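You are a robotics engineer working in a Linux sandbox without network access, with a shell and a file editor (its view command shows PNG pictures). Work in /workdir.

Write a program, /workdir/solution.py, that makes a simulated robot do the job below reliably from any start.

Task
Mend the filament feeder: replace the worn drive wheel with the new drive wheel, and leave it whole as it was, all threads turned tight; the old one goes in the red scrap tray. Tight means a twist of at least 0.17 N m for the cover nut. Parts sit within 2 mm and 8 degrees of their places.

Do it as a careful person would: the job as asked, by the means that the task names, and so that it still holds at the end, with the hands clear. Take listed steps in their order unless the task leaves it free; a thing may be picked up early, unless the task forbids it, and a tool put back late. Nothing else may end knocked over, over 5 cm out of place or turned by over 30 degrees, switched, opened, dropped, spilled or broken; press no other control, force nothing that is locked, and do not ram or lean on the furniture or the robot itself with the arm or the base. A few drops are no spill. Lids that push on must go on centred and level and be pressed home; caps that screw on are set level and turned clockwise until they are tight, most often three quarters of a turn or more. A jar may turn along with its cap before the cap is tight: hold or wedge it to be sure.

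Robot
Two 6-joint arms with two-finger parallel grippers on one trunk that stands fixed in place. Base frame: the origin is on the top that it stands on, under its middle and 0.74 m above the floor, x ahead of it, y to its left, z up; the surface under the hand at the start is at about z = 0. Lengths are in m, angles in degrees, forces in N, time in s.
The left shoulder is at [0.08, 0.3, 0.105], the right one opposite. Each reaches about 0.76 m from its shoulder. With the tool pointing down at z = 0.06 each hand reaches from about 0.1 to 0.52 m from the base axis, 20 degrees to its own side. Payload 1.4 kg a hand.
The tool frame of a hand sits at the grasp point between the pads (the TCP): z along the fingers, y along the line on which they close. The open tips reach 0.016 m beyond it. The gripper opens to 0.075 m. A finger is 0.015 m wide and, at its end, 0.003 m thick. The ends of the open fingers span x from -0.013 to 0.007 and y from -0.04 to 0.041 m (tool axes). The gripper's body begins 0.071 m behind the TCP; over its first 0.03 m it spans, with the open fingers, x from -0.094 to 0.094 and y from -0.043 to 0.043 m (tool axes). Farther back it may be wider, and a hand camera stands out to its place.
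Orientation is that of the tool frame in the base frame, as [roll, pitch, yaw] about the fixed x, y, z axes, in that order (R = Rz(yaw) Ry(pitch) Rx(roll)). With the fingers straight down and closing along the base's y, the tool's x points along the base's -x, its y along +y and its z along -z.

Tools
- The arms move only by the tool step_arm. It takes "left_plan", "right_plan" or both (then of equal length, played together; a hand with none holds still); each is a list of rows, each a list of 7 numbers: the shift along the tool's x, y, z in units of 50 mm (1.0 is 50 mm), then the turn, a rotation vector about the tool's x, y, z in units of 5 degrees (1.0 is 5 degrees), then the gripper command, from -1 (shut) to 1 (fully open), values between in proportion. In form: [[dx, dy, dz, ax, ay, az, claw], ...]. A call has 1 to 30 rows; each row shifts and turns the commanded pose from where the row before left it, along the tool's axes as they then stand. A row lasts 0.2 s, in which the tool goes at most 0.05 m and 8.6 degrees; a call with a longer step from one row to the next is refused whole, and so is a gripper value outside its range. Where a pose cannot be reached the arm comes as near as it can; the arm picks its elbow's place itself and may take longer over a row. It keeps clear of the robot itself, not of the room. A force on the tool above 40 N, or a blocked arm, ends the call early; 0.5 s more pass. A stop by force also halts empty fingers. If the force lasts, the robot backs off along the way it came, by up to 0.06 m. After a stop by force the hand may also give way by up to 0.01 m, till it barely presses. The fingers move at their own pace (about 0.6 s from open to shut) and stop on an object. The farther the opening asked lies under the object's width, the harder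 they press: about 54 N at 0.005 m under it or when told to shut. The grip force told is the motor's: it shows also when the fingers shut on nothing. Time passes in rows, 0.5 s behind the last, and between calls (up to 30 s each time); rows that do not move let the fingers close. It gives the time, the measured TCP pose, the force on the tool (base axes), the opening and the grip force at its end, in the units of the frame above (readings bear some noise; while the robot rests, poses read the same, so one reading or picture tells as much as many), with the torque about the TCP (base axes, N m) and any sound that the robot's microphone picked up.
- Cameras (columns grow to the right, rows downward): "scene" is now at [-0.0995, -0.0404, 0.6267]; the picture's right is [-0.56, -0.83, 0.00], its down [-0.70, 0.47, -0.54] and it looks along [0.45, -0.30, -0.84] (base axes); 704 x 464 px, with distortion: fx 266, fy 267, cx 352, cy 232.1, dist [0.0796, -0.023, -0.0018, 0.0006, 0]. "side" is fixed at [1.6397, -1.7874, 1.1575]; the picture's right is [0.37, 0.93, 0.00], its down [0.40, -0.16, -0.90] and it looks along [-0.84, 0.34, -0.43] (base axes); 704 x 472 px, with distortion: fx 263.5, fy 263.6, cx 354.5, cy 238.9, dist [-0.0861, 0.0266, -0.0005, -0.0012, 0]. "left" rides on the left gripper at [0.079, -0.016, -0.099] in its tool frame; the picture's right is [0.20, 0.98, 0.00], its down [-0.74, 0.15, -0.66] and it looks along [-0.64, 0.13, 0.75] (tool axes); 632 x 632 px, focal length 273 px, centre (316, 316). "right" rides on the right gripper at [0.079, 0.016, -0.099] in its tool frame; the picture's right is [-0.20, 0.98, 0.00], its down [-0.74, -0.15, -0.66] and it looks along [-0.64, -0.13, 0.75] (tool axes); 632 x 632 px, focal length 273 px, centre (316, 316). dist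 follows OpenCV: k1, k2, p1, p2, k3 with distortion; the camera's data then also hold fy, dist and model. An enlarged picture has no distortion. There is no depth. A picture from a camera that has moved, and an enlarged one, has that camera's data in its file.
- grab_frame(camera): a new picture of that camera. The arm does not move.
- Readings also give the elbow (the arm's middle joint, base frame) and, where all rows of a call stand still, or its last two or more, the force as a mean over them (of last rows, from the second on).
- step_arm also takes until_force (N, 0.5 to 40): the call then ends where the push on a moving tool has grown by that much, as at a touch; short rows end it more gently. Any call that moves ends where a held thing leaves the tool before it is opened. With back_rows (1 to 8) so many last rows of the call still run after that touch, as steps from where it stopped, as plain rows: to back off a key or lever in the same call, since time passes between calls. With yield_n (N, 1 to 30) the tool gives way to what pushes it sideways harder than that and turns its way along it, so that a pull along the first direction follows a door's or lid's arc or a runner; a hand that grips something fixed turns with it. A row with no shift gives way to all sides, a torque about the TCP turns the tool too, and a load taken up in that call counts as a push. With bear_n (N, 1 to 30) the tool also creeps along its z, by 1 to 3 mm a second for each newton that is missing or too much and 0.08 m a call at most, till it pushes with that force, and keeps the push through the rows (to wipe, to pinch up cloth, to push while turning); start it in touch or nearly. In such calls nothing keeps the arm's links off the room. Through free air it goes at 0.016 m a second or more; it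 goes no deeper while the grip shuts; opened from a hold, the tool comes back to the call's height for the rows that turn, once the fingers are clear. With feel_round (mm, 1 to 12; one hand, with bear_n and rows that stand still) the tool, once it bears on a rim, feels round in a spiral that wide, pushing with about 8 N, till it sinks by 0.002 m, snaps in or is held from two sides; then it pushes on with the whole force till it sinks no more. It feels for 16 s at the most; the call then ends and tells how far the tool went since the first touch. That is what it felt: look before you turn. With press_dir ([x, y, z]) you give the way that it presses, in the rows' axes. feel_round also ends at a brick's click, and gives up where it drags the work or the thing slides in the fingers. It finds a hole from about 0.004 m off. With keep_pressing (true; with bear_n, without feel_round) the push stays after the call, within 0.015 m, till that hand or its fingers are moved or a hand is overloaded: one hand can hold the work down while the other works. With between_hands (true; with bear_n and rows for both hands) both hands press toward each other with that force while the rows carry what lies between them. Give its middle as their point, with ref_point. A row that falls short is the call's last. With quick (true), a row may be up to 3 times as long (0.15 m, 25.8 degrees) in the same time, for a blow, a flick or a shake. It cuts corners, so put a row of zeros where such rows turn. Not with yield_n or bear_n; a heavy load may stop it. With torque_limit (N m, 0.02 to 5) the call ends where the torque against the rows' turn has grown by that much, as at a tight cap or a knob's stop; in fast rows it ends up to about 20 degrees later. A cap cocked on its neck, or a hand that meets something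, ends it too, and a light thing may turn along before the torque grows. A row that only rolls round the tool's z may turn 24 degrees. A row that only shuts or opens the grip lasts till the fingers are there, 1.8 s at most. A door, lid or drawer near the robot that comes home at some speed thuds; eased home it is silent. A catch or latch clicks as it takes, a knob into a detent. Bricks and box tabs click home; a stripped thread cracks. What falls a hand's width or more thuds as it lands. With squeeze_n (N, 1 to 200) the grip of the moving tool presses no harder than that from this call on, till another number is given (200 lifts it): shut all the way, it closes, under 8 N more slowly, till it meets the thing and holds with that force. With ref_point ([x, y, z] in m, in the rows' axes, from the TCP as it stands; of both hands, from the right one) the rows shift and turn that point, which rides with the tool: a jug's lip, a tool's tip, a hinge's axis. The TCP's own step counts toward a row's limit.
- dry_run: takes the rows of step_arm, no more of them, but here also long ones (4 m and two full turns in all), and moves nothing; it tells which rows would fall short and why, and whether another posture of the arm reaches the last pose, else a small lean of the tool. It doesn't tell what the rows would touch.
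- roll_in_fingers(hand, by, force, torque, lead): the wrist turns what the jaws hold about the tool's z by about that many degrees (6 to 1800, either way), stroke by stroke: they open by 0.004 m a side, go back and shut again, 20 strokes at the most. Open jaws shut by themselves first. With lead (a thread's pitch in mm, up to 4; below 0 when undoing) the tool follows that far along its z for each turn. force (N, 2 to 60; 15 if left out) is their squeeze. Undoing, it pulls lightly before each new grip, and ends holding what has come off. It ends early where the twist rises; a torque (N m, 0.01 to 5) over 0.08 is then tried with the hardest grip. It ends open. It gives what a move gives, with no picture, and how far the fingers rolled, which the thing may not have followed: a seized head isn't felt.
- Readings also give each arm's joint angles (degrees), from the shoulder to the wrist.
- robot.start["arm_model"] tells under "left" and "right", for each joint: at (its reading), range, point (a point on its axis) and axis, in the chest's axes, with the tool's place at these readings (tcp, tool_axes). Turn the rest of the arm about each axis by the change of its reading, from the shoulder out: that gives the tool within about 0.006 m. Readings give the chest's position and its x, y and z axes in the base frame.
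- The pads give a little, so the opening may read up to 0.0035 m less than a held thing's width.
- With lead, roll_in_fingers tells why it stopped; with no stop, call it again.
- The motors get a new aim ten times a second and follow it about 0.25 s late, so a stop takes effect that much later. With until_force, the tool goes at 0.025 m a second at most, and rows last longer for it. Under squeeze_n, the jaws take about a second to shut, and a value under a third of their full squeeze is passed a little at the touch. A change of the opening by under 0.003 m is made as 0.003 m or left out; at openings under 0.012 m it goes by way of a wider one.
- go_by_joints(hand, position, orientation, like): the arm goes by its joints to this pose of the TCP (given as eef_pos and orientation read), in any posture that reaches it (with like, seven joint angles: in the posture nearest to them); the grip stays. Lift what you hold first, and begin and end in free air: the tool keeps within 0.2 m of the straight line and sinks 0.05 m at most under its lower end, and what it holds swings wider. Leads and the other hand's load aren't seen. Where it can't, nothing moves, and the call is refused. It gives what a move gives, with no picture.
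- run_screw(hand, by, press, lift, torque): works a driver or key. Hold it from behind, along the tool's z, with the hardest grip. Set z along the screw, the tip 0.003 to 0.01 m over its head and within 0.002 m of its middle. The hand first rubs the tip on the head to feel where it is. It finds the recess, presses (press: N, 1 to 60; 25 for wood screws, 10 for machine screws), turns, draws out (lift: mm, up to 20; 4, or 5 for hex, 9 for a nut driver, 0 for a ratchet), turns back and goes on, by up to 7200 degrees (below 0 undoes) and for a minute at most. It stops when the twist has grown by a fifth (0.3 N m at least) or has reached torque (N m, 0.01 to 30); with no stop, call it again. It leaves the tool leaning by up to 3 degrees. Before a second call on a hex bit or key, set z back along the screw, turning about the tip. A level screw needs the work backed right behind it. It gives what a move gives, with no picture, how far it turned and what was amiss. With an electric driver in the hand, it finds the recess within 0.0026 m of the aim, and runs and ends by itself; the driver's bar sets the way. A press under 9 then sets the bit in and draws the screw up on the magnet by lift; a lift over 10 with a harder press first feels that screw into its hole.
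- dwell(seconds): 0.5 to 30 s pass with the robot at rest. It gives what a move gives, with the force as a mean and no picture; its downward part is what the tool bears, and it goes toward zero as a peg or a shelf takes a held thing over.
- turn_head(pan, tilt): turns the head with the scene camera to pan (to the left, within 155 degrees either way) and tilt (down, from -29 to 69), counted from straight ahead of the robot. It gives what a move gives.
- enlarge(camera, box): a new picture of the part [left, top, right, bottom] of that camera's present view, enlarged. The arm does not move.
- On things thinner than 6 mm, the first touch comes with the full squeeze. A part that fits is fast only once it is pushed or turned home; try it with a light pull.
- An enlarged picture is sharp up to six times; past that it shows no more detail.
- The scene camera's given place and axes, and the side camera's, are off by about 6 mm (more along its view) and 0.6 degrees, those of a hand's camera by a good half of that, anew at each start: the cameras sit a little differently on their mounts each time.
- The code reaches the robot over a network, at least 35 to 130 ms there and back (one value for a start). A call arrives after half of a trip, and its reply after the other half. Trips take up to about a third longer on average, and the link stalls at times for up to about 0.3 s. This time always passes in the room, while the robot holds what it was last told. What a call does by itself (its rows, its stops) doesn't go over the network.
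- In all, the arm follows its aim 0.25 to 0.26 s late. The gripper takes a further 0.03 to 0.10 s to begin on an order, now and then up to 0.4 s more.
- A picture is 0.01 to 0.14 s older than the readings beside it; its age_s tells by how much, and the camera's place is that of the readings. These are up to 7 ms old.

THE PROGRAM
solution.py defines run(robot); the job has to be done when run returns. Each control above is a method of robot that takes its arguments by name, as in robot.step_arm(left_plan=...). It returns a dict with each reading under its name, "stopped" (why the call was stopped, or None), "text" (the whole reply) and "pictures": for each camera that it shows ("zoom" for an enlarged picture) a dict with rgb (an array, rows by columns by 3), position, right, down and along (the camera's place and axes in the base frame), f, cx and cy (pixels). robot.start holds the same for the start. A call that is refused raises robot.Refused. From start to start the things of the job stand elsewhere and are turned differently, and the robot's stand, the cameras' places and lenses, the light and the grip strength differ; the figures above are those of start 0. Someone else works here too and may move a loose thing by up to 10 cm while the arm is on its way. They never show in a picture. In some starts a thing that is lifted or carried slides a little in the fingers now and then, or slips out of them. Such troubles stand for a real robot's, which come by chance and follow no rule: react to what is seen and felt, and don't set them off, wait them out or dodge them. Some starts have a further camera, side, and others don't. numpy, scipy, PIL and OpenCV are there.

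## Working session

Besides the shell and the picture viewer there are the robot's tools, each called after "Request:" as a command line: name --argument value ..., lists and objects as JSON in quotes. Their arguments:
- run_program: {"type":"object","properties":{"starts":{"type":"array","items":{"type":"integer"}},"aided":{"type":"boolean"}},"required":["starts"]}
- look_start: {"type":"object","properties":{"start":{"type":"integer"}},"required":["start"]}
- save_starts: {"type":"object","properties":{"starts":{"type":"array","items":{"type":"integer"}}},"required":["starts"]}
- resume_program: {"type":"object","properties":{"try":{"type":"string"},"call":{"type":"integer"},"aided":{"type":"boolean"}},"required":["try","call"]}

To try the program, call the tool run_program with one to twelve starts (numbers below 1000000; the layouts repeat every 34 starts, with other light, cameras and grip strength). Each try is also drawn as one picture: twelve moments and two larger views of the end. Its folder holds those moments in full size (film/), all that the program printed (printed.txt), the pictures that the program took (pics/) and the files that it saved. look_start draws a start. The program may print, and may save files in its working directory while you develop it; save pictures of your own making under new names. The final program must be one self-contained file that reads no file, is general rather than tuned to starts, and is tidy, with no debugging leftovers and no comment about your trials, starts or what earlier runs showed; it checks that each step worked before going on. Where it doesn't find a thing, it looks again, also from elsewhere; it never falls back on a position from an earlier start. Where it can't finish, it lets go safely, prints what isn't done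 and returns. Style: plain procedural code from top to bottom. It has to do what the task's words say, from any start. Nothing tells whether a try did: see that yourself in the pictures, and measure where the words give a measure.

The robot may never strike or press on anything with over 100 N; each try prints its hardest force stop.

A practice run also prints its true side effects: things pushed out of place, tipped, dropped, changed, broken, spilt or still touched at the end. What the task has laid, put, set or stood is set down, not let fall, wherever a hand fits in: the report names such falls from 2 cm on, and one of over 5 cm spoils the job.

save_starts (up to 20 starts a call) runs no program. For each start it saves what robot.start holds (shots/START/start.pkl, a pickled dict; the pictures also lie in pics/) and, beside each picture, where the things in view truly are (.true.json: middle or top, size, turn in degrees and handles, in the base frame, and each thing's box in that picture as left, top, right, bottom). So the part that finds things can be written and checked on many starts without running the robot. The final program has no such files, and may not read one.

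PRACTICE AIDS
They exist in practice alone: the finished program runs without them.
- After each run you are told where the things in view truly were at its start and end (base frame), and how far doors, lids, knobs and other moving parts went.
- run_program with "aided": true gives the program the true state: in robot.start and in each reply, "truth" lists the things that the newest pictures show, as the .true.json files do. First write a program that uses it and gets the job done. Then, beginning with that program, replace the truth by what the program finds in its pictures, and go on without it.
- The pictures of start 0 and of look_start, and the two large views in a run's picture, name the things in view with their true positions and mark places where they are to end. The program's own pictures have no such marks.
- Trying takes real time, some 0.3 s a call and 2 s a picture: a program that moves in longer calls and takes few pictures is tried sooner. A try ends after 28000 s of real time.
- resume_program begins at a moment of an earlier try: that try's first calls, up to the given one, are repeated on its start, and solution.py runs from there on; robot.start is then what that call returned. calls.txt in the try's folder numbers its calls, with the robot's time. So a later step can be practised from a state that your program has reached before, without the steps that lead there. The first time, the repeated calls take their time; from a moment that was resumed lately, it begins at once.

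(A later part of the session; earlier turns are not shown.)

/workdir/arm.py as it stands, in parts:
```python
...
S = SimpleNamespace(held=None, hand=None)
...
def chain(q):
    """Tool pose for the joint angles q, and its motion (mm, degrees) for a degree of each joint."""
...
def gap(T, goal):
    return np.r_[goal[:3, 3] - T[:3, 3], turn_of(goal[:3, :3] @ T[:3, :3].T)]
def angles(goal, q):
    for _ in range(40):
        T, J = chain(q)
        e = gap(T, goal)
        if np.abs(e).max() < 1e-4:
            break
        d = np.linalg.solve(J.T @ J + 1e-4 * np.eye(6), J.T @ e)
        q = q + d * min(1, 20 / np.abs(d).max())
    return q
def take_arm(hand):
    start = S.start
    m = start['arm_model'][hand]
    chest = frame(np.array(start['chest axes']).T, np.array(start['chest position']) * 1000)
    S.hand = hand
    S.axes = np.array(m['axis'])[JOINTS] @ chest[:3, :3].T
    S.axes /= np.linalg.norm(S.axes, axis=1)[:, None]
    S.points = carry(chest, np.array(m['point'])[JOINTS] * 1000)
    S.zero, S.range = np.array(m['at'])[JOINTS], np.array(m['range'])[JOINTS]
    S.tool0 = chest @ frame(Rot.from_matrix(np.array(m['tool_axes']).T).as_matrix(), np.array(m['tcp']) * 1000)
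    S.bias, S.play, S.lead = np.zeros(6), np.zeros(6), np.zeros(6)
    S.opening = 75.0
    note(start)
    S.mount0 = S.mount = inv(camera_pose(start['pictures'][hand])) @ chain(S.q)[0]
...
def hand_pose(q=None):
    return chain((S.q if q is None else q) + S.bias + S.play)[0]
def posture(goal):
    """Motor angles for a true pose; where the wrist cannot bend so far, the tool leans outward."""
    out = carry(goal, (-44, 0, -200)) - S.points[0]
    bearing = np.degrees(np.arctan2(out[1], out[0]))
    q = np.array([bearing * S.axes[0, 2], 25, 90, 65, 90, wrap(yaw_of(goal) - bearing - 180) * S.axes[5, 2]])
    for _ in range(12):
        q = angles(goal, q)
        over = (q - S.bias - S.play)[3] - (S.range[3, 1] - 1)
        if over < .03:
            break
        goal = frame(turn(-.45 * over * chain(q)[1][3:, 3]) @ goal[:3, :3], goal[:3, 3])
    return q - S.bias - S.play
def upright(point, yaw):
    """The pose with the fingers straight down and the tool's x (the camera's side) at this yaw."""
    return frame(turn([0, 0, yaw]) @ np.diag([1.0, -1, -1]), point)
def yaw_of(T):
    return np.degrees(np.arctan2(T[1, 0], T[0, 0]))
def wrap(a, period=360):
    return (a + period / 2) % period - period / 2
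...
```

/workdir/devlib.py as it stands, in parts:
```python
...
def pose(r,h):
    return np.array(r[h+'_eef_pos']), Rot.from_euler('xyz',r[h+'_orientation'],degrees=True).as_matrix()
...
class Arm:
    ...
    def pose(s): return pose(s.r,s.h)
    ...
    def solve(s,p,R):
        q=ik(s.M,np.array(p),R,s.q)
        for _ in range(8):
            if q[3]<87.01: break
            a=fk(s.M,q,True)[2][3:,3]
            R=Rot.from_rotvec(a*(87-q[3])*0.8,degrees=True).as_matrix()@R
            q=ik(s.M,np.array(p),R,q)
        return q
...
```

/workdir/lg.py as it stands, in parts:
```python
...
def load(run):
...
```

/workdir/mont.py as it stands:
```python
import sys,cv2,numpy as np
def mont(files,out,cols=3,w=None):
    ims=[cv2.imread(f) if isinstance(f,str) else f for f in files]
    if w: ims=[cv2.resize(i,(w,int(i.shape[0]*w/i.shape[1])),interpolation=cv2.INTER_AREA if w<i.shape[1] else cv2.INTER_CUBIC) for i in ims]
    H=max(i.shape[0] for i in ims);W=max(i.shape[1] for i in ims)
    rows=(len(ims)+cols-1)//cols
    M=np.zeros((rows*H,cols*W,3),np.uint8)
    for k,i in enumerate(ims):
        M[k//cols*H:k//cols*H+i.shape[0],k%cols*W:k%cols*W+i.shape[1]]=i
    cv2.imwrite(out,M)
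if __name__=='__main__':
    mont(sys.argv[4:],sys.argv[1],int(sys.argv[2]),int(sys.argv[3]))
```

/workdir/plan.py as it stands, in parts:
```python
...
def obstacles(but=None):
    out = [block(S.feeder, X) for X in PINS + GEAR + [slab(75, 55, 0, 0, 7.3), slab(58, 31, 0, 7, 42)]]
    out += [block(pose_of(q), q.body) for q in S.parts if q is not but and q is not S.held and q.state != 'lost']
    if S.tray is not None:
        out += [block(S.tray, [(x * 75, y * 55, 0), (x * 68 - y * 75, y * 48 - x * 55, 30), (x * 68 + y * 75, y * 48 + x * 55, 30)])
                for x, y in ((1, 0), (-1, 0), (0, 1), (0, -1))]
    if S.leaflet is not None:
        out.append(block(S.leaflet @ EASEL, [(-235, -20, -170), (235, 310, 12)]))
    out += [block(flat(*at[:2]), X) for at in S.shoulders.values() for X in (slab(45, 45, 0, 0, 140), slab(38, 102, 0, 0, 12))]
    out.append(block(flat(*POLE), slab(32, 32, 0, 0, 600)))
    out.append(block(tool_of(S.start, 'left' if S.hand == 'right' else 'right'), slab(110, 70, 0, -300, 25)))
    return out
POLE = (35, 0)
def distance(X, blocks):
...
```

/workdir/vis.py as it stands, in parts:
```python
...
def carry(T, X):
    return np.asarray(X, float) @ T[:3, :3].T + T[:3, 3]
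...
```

```bash
cd /workdir && cat runs/017_start8/dev.txt | cut -c1-260 | head -70; cat runs/018_start8/printed.txt | tail -20
```

```text
[269] tip [-4.05 98.26 10.55] lean [-1.36  0.26] yaw -179.6 w 42.9 F [ 0.2 -0.7  5.9] M [0.26 0.14 0.02] lead [-0.21  1.92  0.49 -0.88  1.67  0.79] j6 102
[273] TRUTH [('feeder cover', [-4.7, 97.9, 4.0], 0, 0)]
[276] feeder 0.96 353 [0.23 0.36 0.38 0.06 0.3  0.  ] play [ 0.14 -0.02 -0.01  0.17  0.18  0.26]
[280] feeder 0.84 334 [-1.7  -0.2  -0.79 -0.09 -1.21  0.12] play [-0.63 -0.16  0.07  0.1  -0.6  -0.44]
[289] True tip [-0.08 -0.42 66.2 ] lean [0.09 0.16] yaw 179.7 w 40.1 F [2.6 0.1 0.1] M [ 0.01  0.03 -0.01] lead [-0.02 -1.01  0.05 -0.05  0.    0.44] j6 108
[290] tip [-0.04  0.03 67.99] lean [-0.    0.46] yaw 179.6 w 27.0 F [ 1.2 -1.   0.1] M [ 0.04 -0.04 -0.02] lead [ 0.01 -0.7   0.14 -0.13  0.    0.36] j6 108
[291] INHAND ball bearing [-0.04 -0.05 12.99] -179 0 w 27.0 grip 16.1 t 604.9
[292] tip [ 1.46 -1.41 93.83] lean [ 0.94 -1.07] yaw 179.7 w 26.8 F [ -1.    0.5 -12.3] M [ 0.04 -0.05  0.03] lead [-0.2  -1.02 -3.52  2.85 -0.61 -0.71] j6 108
[293] INHAND ball bearing [ 1.55  1.5  14.78] -179 0 w 26.8 grip 16.9 t 608.3
[298] True tip [  0.79 -84.71  12.26] lean [ 0.1  -0.08] yaw -180.0 w 26.8 F [-0.1 -0.5 -0.8] M [ 0.    0.   -0.06] lead [ 0.14 -0.02 -1.16  0.06  0.06 -0.29] j6 115
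[299] tip [  0.66 -87.02   8.27] lean [ 0.29 -0.38] yaw -179.8 w 26.8 F [ 0.5 -2.6  8.9] M [-0.09  0.06  0.02] lead [ 0.12  1.39  1.37 -2.22 -0.12  0.45] j6 115
[303] TRUTH [('ball bearing', [1.5, -86.3, 5.0], 0, 0), ('feeder cover', [-4.7, 97.9, 4.0], 0, 0), ('cover nut', [-127.1, -22.4, 6.0], 20, 0), ('cover nut', [-128.7, 31.5, 6.0], 54, 0), ('worn drive wheel', [0.0, 0.0, 51.0], 0, 0)]
[304] CHECKPOINT bearing off
[306] feeder 0.88 328 [ 0.57  0.74  0.4  -0.07 -0.07 -0.29] play [-0.09 -0.09  0.02  0.17 -0.22 -0.23]
[311] feeder 0.87 354 [ 0.09 -0.12 -0.25 -0.2   0.14  0.15] play [ 0.03 -0.14 -0.    0.17 -0.04  0.04]
[316] True tip [-0.3  -0.48 54.57] lean [0.42 0.08] yaw 179.9 w 39.7 F [0.4 0.  1.3] M [ 0.01  0.01 -0.01] lead [-0.13  0.71  0.05 -0.03  0.48 -0.01] j6 108
[317] tip [ 0.13 -0.5  52.87] lean [ 0.51 -0.22] yaw 179.8 w 29.1 F [-0.6  0.1  0.8] M [0.   0.01 0.02] lead [-0.05  0.36  0.02  0.04  0.48 -0.01] j6 108
[318] INHAND worn drive wheel [ 0.14  0.51 11.87] -179 0 w 29.1 grip 17.3 t 636.1
[319] tip [  0.41  -1.07 105.24] lean [ 0.5  -0.74] yaw -180.0 w 29.1 F [-1.5 -0.3 -1.4] M [ 0.   -0.01  0.  ] lead [-0.16 -1.08 -1.41  0.76 -0.37 -0.27] j6 107
[320] INHAND worn drive wheel [ 0.58  0.11 12.23] -180 1 w 29.1 grip 16.9 t 640.3
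[321] CHECKPOINT wheel held
[325] True tip [214.39  35.4   23.79] lean [0.12 0.24] yaw -179.8 w 29.1 F [ 1.  -1.  -1.2] M [ 0.   -0.06  0.02] lead [-0.12 -1.43  0.08  0.52 -0.1   0.1 ] j6 65
[326] tip [213.8   33.55  14.88] lean [-0.19 -0.45] yaw -179.9 w 29.1 F [-0.1 -0.3  2.7] M [ 0.    0.01 -0.03] lead [-0.27  0.77  0.63 -0.88 -0.03  0.08] j6 65
[330] TRUTH [('feeder cover', [-4.7, 97.9, 4.0], 0, 0), ('cover nut', [-127.1, -22.4, 6.0], 20, 0), ('cover nut', [-128.7, 31.5, 6.0], 54, 0), ('worn drive wheel', [211.7, 32.3, 13.0], 0, 0)]
[333] feeder 0.9 338 [-0.58 -0.42  0.28 -0.04  0.09  0.16] play [-0.07 -0.07 -0.01  0.14  0.02  0.09]
[336] feeder 0.95 366 [ 0.13 -0.92  0.31 -0.14 -0.13  0.02] play [-0.13 -0.02 -0.01 -0.07 -0.03  0.05]
[339] feeder 0.87 270 [-0.17 -0.37 -0.09 -0.08 -0.15  0.03] play [-0.18 -0.03 -0.03 -0.12 -0.06  0.04]
[342] feeder 0.94 332 [-0.5   0.79  0.63  0.21  0.05  0.  ] play [-0.18  0.05  0.06 -0.03 -0.05  0.06]
[345] feeder 0.94 346 [ 0.01  0.85  0.35 -0.19 -0.16 -0.03] play [-0.11  0.    0.18 -0.07 -0.08  0.1 ]
[346] CHECKPOINT open
```

```bash
cd /workdir && python3 mont.py v/a.png 3 500 start0/pics/000_scene.png runs/017_start8/c333.png runs/018_start8/c356.png runs/018_start8/c444.png runs/018_start8/c405.png runs/018_start8/c373.png; cat runs/017_start8/printed.txt | tail -5
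```

```text
(no output)
```

View /workdir/v/a.png

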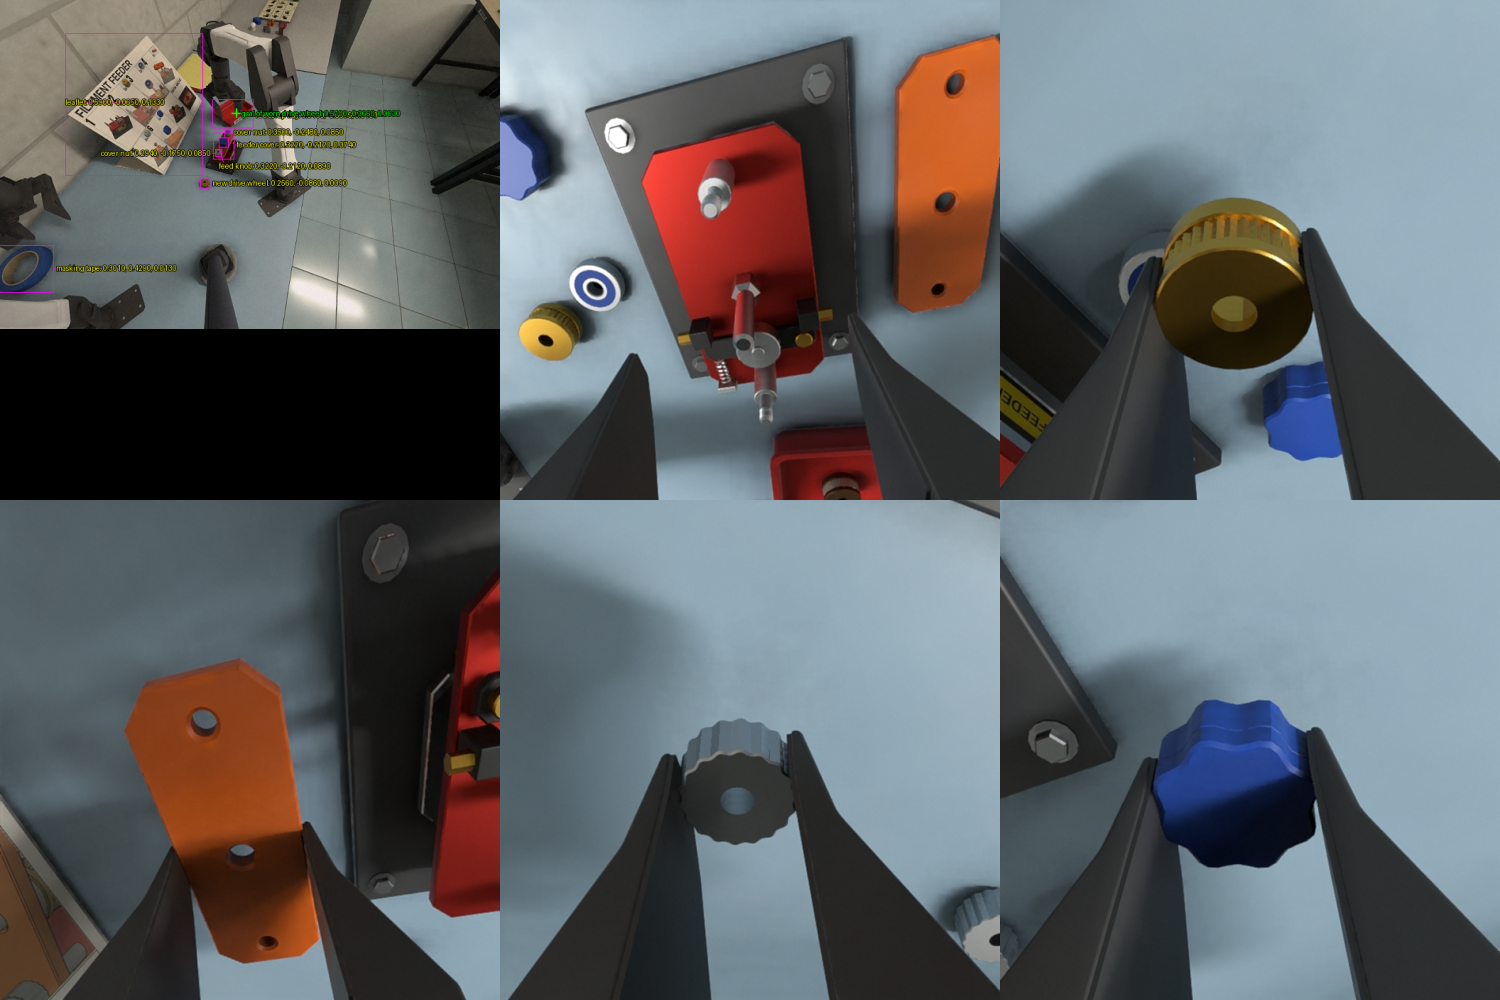

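```bash
cd /workdir && sed -i 's/^POLE = (35, 0)$//' plan.py && sed -i 's/out.append(block(flat(\*POLE), slab(32, 32, 0, 0, 600)))/out += [block(flat(0, 0), X) for X in (slab(38, 38, 0, 0, 600), slab(50, 50, 0, 0, 12))]/' plan.py && sed -i 's/slab(38, 102, 0, 0, 12))\]/slab(38, 105, 0, 0, 12, at=(-10, 0)))]/' plan.py && cat > t9.py <<'E'
exec(open('dw.py').read())
import pickle
np.set_printoptions(suppress=True,linewidth=200,precision=3)
A=[];B=[]
for run in ('014_start8','017_start8','018_start8'):
    with open(f'runs/{run}/states.pks','rb') as fh:
        while True:
            try: n,d=pickle.load(fh)
            except EOFError: break
            vars(S).update(d)
            T,J=chain(S.q)
            Jm=np.vstack([np.degrees(J[:3])/1000,J[3:]])
            A.append(Jm.T@np.r_[S.force,S.torque]);B.append(S.lead)
A=np.array(A);B=np.array(B)
for j in range(6):
    k=np.polyfit(B[:,j],A[:,j],1); r=A[:,j]-np.polyval(k,B[:,j]); print(j,k,r.std(),A[:,j].std())
print(S.range)
for r in (120,143,160,200,250,300,350,400,450,480,500,520,540):
    zs=[z for z in range(10,260,2) if np.abs(gap(hand_pose(posture(upright((60+r,-300,z),180))),upright((60+r,-300,z),180))).max()<.05]
    zs2=[z for z in range(10,260,2) if np.abs(gap(hand_pose(posture(upright((60+r,-300,z),80))),upright((60+r,-300,z),80))).max()<.05]
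    print(r,zs[:1],zs[-1:],zs2[:1],zs2[-1:],posture(upright((60+r,-300,20),180)),posture(upright((60+r,-300,110),180)))
E
python3 t9.py
```

```text
0 [-0.166 -0.026] 0.19146847252363844 0.19562837975501624
1 [-0.134 -0.098] 0.5002267679015918 0.5131736114053957
2 [-0.632 -0.175] 0.3824348368819271 0.6422053804202645
3 [ 0.057 -0.077] 0.30146067463128373 0.30389869001420694
4 [-0.078  0.001] 0.10661160848617197 0.11057126169830854
5 [0.004 0.007] 0.05028793666352661 0.05034942427995679
[[-148.  173.]
 [ -88.  118.]
 [   2.  175.]
 [ -88.   88.]
 [   2.  178.]
 [-118.  118.]]
120 [10] [156] [10] [132] [ -0.704 -20.428 145.703  54.416  87.052   1.116] [ -0.704 -24.528 127.242  76.977  87.052   1.116]
143 [10] [164] [10] [144] [ -0.701 -14.44  141.709  52.421  87.052   1.118] [ -0.701 -19.162 123.936  74.917  87.052   1.118]
160 [10] [168] [10] [152] [ -0.7   -10.271 138.536  51.426  87.052   1.119] [ -0.7   -15.273 121.23   73.734  87.052   1.119]
200 [10] [176] [10] [166] [ -0.698  -1.142 130.395  50.439  87.052   1.122] [ -0.698  -6.348 114.006  72.033  87.052   1.122]
250 [10] [176] [10] [176] [ -0.695   9.376 118.937  51.378  87.052   1.124] [ -0.695   4.528 103.246  71.917  87.052   1.124]
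300 [10] [166] [10] [174] [ -0.694  19.479 105.911  54.301  87.052   1.125] [-0.694 15.471 90.251 73.969 87.052  1.125]
350 [10] [144] [10] [164] [-0.693 29.793 90.779 59.119 87.052  1.126] [-0.693 27.193 74.008 78.49  87.052  1.126]
400 [10] [108] [10] [144] [-0.692 41.262 72.097 66.333 87.052  1.127] [-0.692 41.546 51.044 87.028 87.052  1.127]
450 [10] [48] [10] [108] [-0.691 56.926 43.975 78.79  87.052  1.128] [  -0.691  127.795 -115.626   87.259   87.052    1.128]
480 [] [] [10] [76] [  -0.691  130.255 -100.17    88.671   87.052    1.128] [  -0.691  119.802 -102.467   89.82    87.052    1.128]
500 [] [] [10] [48] [-0.691 72.351 12.803 86.795 87.052  1.128] [ -0.691 102.73  -75.585  99.841  87.052   1.128]
520 [] [] [] [] [-0.69  74.143 10.344 87.042 87.052  1.129] [-0.69  63.519 10.344 87.103 87.052  1.129]
540 [] [] [] [] [-0.69  74.86  10.344 87.035 87.052  1.129] [-0.69  64.669 10.344 87.089 87.052  1.129]
```

```bash
cd /workdir && cat > t9.py <<'E'
exec(open('dw.py').read())
import pickle
np.set_printoptions(suppress=True,linewidth=200,precision=2)
for run in ('014_start8','017_start8','018_start8'):
    with open(f'runs/{run}/states.pks','rb') as fh:
        while True:
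            try: n,d=pickle.load(fh)
            except EOFError: break
            vars(S).update(d)
            T,J=chain(S.q)
            Jm=np.vstack([np.degrees(J[:3])/1000,J[3:]])
            if np.abs(S.lead).max()>1.6: print(run,n,'tau',Jm.T@np.r_[S.force,S.torque],'lead',S.lead,'F',S.force,S.torque)
import json
for n in range(34):
    tr=json.load(open(f'shots/{n}/pics/000_scene.true.json')); tr=tr if isinstance(tr,list) else tr['things']
    d={t['name']:np.array(t['centre'])*1e3 for t in tr if 'centre' in t}
    c=d['feeder cover']; sh=np.array([60,300*np.sign(c[1]),0])
    print(n,[ (k[:5],int(np.hypot(*(d[k]-sh)[:2]))) for k in d if k in('feeder cover','new drive wheel') or 'tray' in k],end='; ')
E
python3 t9.py | cut -c1-3000 | tail -32
```

```text
014_start8 119 tau [-0.03  1.78  1.68  0.05 -0.13 -0.  ] lead [ 0.04 -0.95 -2.56  2.07  0.14  0.25] F [ 0.1 -0.1 -6.5] [-0.01 -0.07  0.01]
014_start8 143 tau [ 0.22  0.37  0.78  0.47 -0.07  0.04] lead [ 0.19  0.59 -1.73  1.17  0.29  0.19] F [-2.  -1.5 -1.4] [ 0.03 -0.03 -0.05]
014_start8 210 tau [-0.19 -0.31 -0.43 -0.35  0.02  0.02] lead [-0.56 -0.84  0.59  0.69 -0.14 -1.76] F [ 0.7 -0.3  0.3] [ 0.21 -0.15 -0.04]
014_start8 219 tau [-0.14  2.07  2.27  0.01 -0.2   0.04] lead [-0.12 -0.87 -2.64  2.08  0.04  0.49] F [ 0.3 -0.3 -9. ] [ 0.02 -0.11 -0.03]
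014_start8 234 tau [-0.11  0.55  0.93  0.64  0.1  -0.08] lead [ 0.08  1.44 -1.76  1.13  0.3   1.01] F [-1.6 -2.5 -1.7] [0.   0.01 0.03]
014_start8 242 tau [-0.26  0.25  0.91  0.83  0.12 -0.06] lead [-0.09  1.81 -2.26  1.53  0.04  0.19] F [-1.9 -3.3 -1. ] [ 0.04  0.01 -0.01]
017_start8 269 tau [-0.25 -2.03 -1.41 -0.02 -0.5  -0.01] lead [-0.21  1.92  0.49 -0.88  1.67  0.79] F [ 0.2 -0.7  5.9] [0.26 0.14 0.02]
017_start8 270 tau [ 0.14 -1.57 -1.21 -0.22 -0.25  0.01] lead [-0.27  1.65 -0.03 -0.64  0.56  0.76] F [0.1 0.5 4.1] [ 0.   -0.12 -0.01]
017_start8 274 tau [ 0.33  0.39  0.71  0.4  -0.05 -0.08] lead [-0.08  1.33 -1.77  0.92 -0.02  0.31] F [-1.9  0.  -1.3] [ 0.02 -0.03  0.  ]
017_start8 292 tau [ 0.31  3.13  3.32  0.22  0.42 -0.06] lead [-0.2  -1.02 -3.52  2.85 -0.61 -0.71] F [ -1.    0.5 -12.3] [ 0.04 -0.05  0.03]
017_start8 293 tau [ 0.31  3.13  3.32  0.22  0.42 -0.06] lead [-0.2  -1.02 -3.52  2.85 -0.61 -0.71] F [ -1.    0.5 -12.3] [ 0.04 -0.05  0.03]
017_start8 294 tau [ 0.31  3.13  3.32  0.22  0.42 -0.06] lead [-0.2  -1.02 -3.52  2.85 -0.61 -0.71] F [ -1.    0.5 -12.3] [ 0.04 -0.05  0.03]
017_start8 299 tau [-0.44 -1.46 -1.78  0.17  0.04 -0.02] lead [ 0.12  1.39  1.37 -2.22 -0.12  0.45] F [ 0.5 -2.6  8.9] [-0.09  0.06  0.02]
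017_start8 324 tau [ 0.11  0.09 -0.21 -0.24 -0.03 -0.01] lead [-0.28 -1.65 -0.1   0.06 -0.77  0.47] F [ 1.1  0.  -0.5] [0.01 0.02 0.06]
018_start8 378 tau [ 0.29 -1.7  -1.73 -0.05 -0.08  0.  ] lead [-0.07  0.86  1.36 -1.69  0.21  0.02] F [-0.4  1.4  6.9] [ 0.06 -0.05  0.03]
018_start8 393 tau [-0.91 -0.79 -0.32  0.22  0.47 -0.14] lead [ 0.74  1.1   0.89 -1.2  -2.75  0.02] F [ 1.8 -2.2  2.5] [ 0.03 -0.04  0.02]
018_start8 413 tau [ 0.11 -0.52 -0.36  0.51 -0.05  0.08] lead [-0.42  1.11  0.67 -2.79 -0.01 -0.41] F [-1.4 -0.6  4.2] [-0.05  0.11  0.  ]
018_start8 432 tau [ 0.1   0.63  1.17  0.75 -0.19  0.15] lead [-0.11  1.37 -1.92  1.44 -0.26  0.5 ] F [-3.1 -1.3 -2. ] [ 0.04  0.   -0.01]
018_start8 443 tau [-0.3   0.15 -0.01 -0.12  0.11 -0.04] lead [ 0.01 -1.69 -0.8   0.94  0.47 -0.37] F [ 0.8 -0.5 -0.5] [0.02 0.   0.01]
018_start8 444 tau [-0.3   0.15 -0.01 -0.12  0.11 -0.04] lead [ 0.01 -1.69 -0.8   0.94  0.47 -0.37] F [ 0.8 -0.5 -0.5] [0.02 0.   0.01]
018_start8 445 tau [-0.3   0.15 -0.01 -0.12  0.11 -0.04] lead [ 0.01 -1.69 -0.8   0.94  0.47 -0.37] F [ 0.8 -0.5 -0.5] [0.02 0.   0.01]
0 [('new d', 290), ('feede', 276), ('red s', 454)]; 1 [('new d', 408), ('feede', 300), ('red s', 468)]; 2 [('new d', 248), ('feede', 328), ('red s', 536)]; 3 [('new d', 241), ('feede', 282), ('red s', 381)]; 4 [('new d', 381), ('feede', 332), ('red s', 426)]; 5 [('new d', 437), ('feede', 325), ('red s', 283)]; 6 [('new d', 388), ('feede', 268), ('red s', 442)]; 7 [('new d', 142), ('feede', 255), ('red s', 339)]; 8 [('new d', 166), ('feede', 284), ('red s', 308)]; 9 [('new d', 231), ('feede', 267), ('red s', 406)]; 10 [('new d', 217), ('feede', 254), ('red s', 361)]; 11 [('new d', 253), ('feede', 300), ('red s', 466)]; 12 [('new d', 151), ('feede', 278), ('red s', 311)]; 13 [('new d', 172), ('feede',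 276), ('red s', 338)]; 14 [('new d', 183), ('feede', 265), ('red s', 371)]; 15 [('new d', 148), ('feede', 274), ('red s', 269)]; 16 [('new d', 243), ('feede', 263), ('red s', 435)]; 17 [('new d', 290), ('feede', 250), ('red s', 439)]; 18 [('new d', 273), ('feede', 283), ('red s', 256)]; 19 [('new d', 174), ('feede', 266), ('red s', 466)]; 20 [('new d', 195), ('feede', 316), ('red s', 489)]; 21 [('new d', 291), ('feede', 274), ('red s', 342)]; 22 [('new d', 249), ('feede', 292), ('red s', 433)]; 23 [('new d', 153), ('feede', 223), ('red s', 305)]; 24 [('new d', 299), ('feede', 300), ('red s', 178)]; 25 [('new d', 240), ('feede', 143), ('red s', 304)]; 26 [('new d', 206), ('feede', 251), ('red s', 397)]; 27 [('new d', 208), ('feede', 277), ('red s', 270)]; 28 [('new d', 331), ('feede', 263), ('red s', 212)]; 29 [('new d', 195), ('feede', 257), ('red s', 405)]; 30 [('new d', 336), ('feede', 295), ('red s', 444)]; 31 [('new d', 270), ('feede', 242), ('red s', 294)]; 32 [('new d', 277), ('feede', 322), ('red s', 466)]; 33 [('new d', 206), ('feede', 251), ('red s', 352)]; 
```

```bash
cd /workdir && python3 - <<'E'
s=open('arm.py').read()
a=s.index('def angles('); b=s.index('def take_arm')
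s=s[:a]+'''def angles(goal, q, low=-999, high=999):
    """Joint angles for a pose; where a joint meets its limit, the place is kept and the tool leans."""
    weight = np.array([1, 1, 1, .1, .1, .1])
    for _ in range(40):
        T, J = chain(q)
        e, J = gap(T, goal) * weight, J * weight[:, None]
        while True:
            d = np.linalg.solve(J.T @ J + 1e-6 * np.eye(6), J.T @ e)
            held = (q <= low) & (d < 0) | (q >= high) & (d > 0)
            if not held.any():
                break
            J[:, held.argmax()] = 0
        if np.abs(d).max() < 1e-3:
            break
        q = np.clip(q + d * min(1, 20 / np.abs(d).max()), low, high)
    return q
'''+s[b:]
a=s.index('def posture('); b=s.index('def upright')
s=s[:a]+'''def posture(goal):
    """Motor angles for a true pose."""
    out = carry(goal, (-44, 0, -200)) - S.points[0]
    bearing = np.degrees(np.arctan2(out[1], out[0]))
    q = np.array([bearing * S.axes[0, 2], 25, 90, 65, 90, wrap(yaw_of(goal) - bearing - 180) * S.axes[5, 2]])
    off = S.bias + S.play
    return angles(goal, q, off + (-999, -999, 26, -999, -999, -999), off + (999, 999, 999, S.range[3, 1] - 1, 999, 999)) - off
'''+s[b:]
open('arm.py','w').write(s)
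E
cat > t9.py <<'E'
exec(open('dw.py').read())
import pickle,time
np.set_printoptions(suppress=True,linewidth=200,precision=2)
S.start=pickle.load(open('shots/2/start.pkl','rb'))
for hand in ('left','right'):
  take_arm(hand); print(S.points[0],S.points[1],S.axes[[0,5]])
  for r in (60,100,143,350,400,450,500,540,600):
    for z in (20,122):
      for yaw in (180,80):
        t=time.time();G=upright((60+r,S.points[0][1],z),yaw); q=posture(G); 
        if hand=='left' or r==540: print(r,z,yaw,q,gap(hand_pose(q),G),round(time.time()-t,4))
E
python3 t9.py
```

```text
[ 60.  300.2  64.3] [ 80.  300.  105.2] [[ 0.    0.   -1.  ]
 [ 0.01  0.01  1.  ]]
60 20 180 [  0.01 -38.02 153.9   64.13  90.     0.  ] [-0.  0.  0.  0.  0.  0.] 0.0014
60 20 80 [ 39.61 -50.57 157.2   73.38  90.   -60.4 ] [ 0. -0.  0. -0. -0. -0.] 0.0016
60 122 180 [  0.   -41.18 131.11  87.    90.    -0.  ] [-0.03  0.    0.03  0.    3.08 -0.  ] 0.0014
60 122 80 [ 33.46 -58.17 133.28  87.    87.28 -59.53] [-15.    13.63  -6.36  12.92  12.68  -6.53] 0.0073
100 20 180 [  0.   -25.63 148.6   57.03  90.     0.  ] [-0.  0.  0.  0.  0.  0.] 0.0012
100 20 80 [ 25.13 -38.67 154.12  64.56  90.   -74.87] [-0.  0.  0.  0.  0.  0.] 0.0013
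100 122 180 [  0.   -28.73 126.69  82.05  90.     0.  ] [-0. -0.  0. -0.  0. -0.] 0.0012
100 122 80 [ 26.67 -40.76 131.55  87.    91.02 -72.43] [-0.01  0.01  0.02  0.1   2.43 -0.92] 0.0017
143 20 180 [  0.   -14.05 141.44  52.62  90.    -0.  ] [-0.  0.  0.  0.  0.  0.] 0.0012
143 20 80 [ 17.75 -26.16 148.88  57.29  90.   -82.26] [-0.  0.  0.  0.  0.  0.] 0.0011
143 122 180 [  0.   -18.81 120.95  77.86  90.    -0.  ] [ 0.  0.  0. -0.  0. -0.] 0.0011
143 122 80 [ 17.75 -29.17 126.9   82.27  90.   -82.26] [-0.  0.  0.  0.  0.  0.] 0.0011
350 20 180 [ 0.   30.16 90.5  59.35 90.   -0.  ] [0. 0. 0. 0. 0. 0.] 0.0008
350 20 80 [  7.21  20.07 105.32  54.62  90.   -92.79] [ 0. -0. -0.  0.  0.  0.] 0.0008
350 122 180 [ 0.   27.73 70.73 81.54 90.   -0.  ] [ 0. -0.  0.  0.  0. -0.] 0.0008
350 122 80 [  7.21  16.03  86.99  76.98  90.   -92.79] [ 0. -0.  0.  0.  0.  0.] 0.0008
400 20 180 [ 0.   41.61 71.82 66.57 90.   -0.  ] [ 0.  0.  0.  0.  0. -0.] 0.0008
400 20 80 [  6.3   30.32  90.24  59.44  90.   -93.7 ] [ 0. -0.  0.  0.  0.  0.] 0.0008
400 122 180 [ 0.   39.92 51.04 87.   90.   -0.  ] [ 0.    0.    0.    0.    2.05 -0.  ] 0.001
400 122 80 [  6.3   27.93  70.44  81.64  90.   -93.7 ] [ 0. -0.  0.  0.  0.  0.] 0.0008
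450 20 180 [ 0.   57.25 43.76 79.   90.   -0.  ] [ 0. -0.  0.  0.  0. -0.] 0.0011
450 20 80 [  5.59  41.74  71.61  66.66  90.   -94.41] [ 0. -0.  0.  0.  0.  0.] 0.0008
450 122 180 [ 0.   48.55 35.25 87.   90.   -0.  ] [ 0.02 -0.    0.01  0.    9.21 -0.  ] 0.0012
450 122 80 [  5.66  40.22  50.94  87.    90.2  -94.51] [ 0.   -0.    0.   -0.01  1.85  0.17] 0.001
500 20 180 [ 0.   66.   26.   79.55 90.   -0.  ] [ 0.02  0.    0.01  0.    8.46 -0.  ] 0.0015
500 20 80 [  5.03  57.37  43.52  79.11  90.   -94.98] [ 0. -0.  0.  0.  0.  0.] 0.0011
500 122 180 [ 0.   53.82 26.   81.26 90.   -0.  ] [ 0.04  0.    0.02  0.   18.93 -0.  ] 0.0016
500 122 80 [  5.27  49.51  35.31  87.    90.74 -95.81] [ 0.01 -0.    0.01 -0.05  8.22  1.02] 0.0015
540 20 180 [ 0.   66.22 26.   70.07 90.   -0.  ] [ 0.04  0.    0.01  0.   17.72 -0.  ] 0.0015
540 20 80 [  4.73  66.66  26.    81.75  90.27 -96.31] [ 0.01 -0.    0.    0.15  5.6   1.02] 0.0017
540 122 180 [ 0.   54.85 26.   71.7  90.   -0.  ] [ 0.06  0.    0.03  0.   27.45 -0.  ] 0.0015
540 122 80 [  4.95  55.33  26.    83.71  91.06 -97.9 ] [ 0.03 -0.    0.02 -0.13 15.01  2.7 ] 0.0017
600 20 180 [ 0.   67.85 26.   54.94 90.   -0.  ] [ 0.07  0.    0.02 -0.   31.22 -0.  ] 0.0016
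600 20 80 [  4.26  68.25  26.    66.89  90.39 -99.26] [ 0.04 -0.    0.01  0.45 18.87  3.42] 0.0018
600 122 180 [ 0.   57.51 26.   56.54 90.   -0.  ] [ 0.08  0.    0.04 -0.   39.95 -0.  ] 0.0017
600 122 80 [   4.44   57.94   26.     68.78   91.13 -100.85] [ 0.06 -0.    0.03 -0.24 27.31  4.92] 0.0022
[  60.  -299.8   64.3] [  80.  -299.6  105.2] [[ 0.    0.    1.  ]
 [-0.02  0.01 -1.  ]]
540 20 180 [-0.   66.21 26.   70.06 90.    0.  ] [ 0.04 -0.    0.01  0.   17.73  0.  ] 0.0015
540 20 80 [-4.72 66.66 26.   81.76 89.74 96.31] [ 0.01 -0.    0.    0.15  5.6   1.01] 0.0015
540 122 180 [-0.   54.85 26.   71.69 90.    0.  ] [ 0.06 -0.    0.03 -0.   27.46  0.01] 0.0015
540 122 80 [-4.95 55.32 26.   83.72 88.94 97.9 ] [ 0.03 -0.    0.02 -0.13 15.    2.7 ] 0.0017
```

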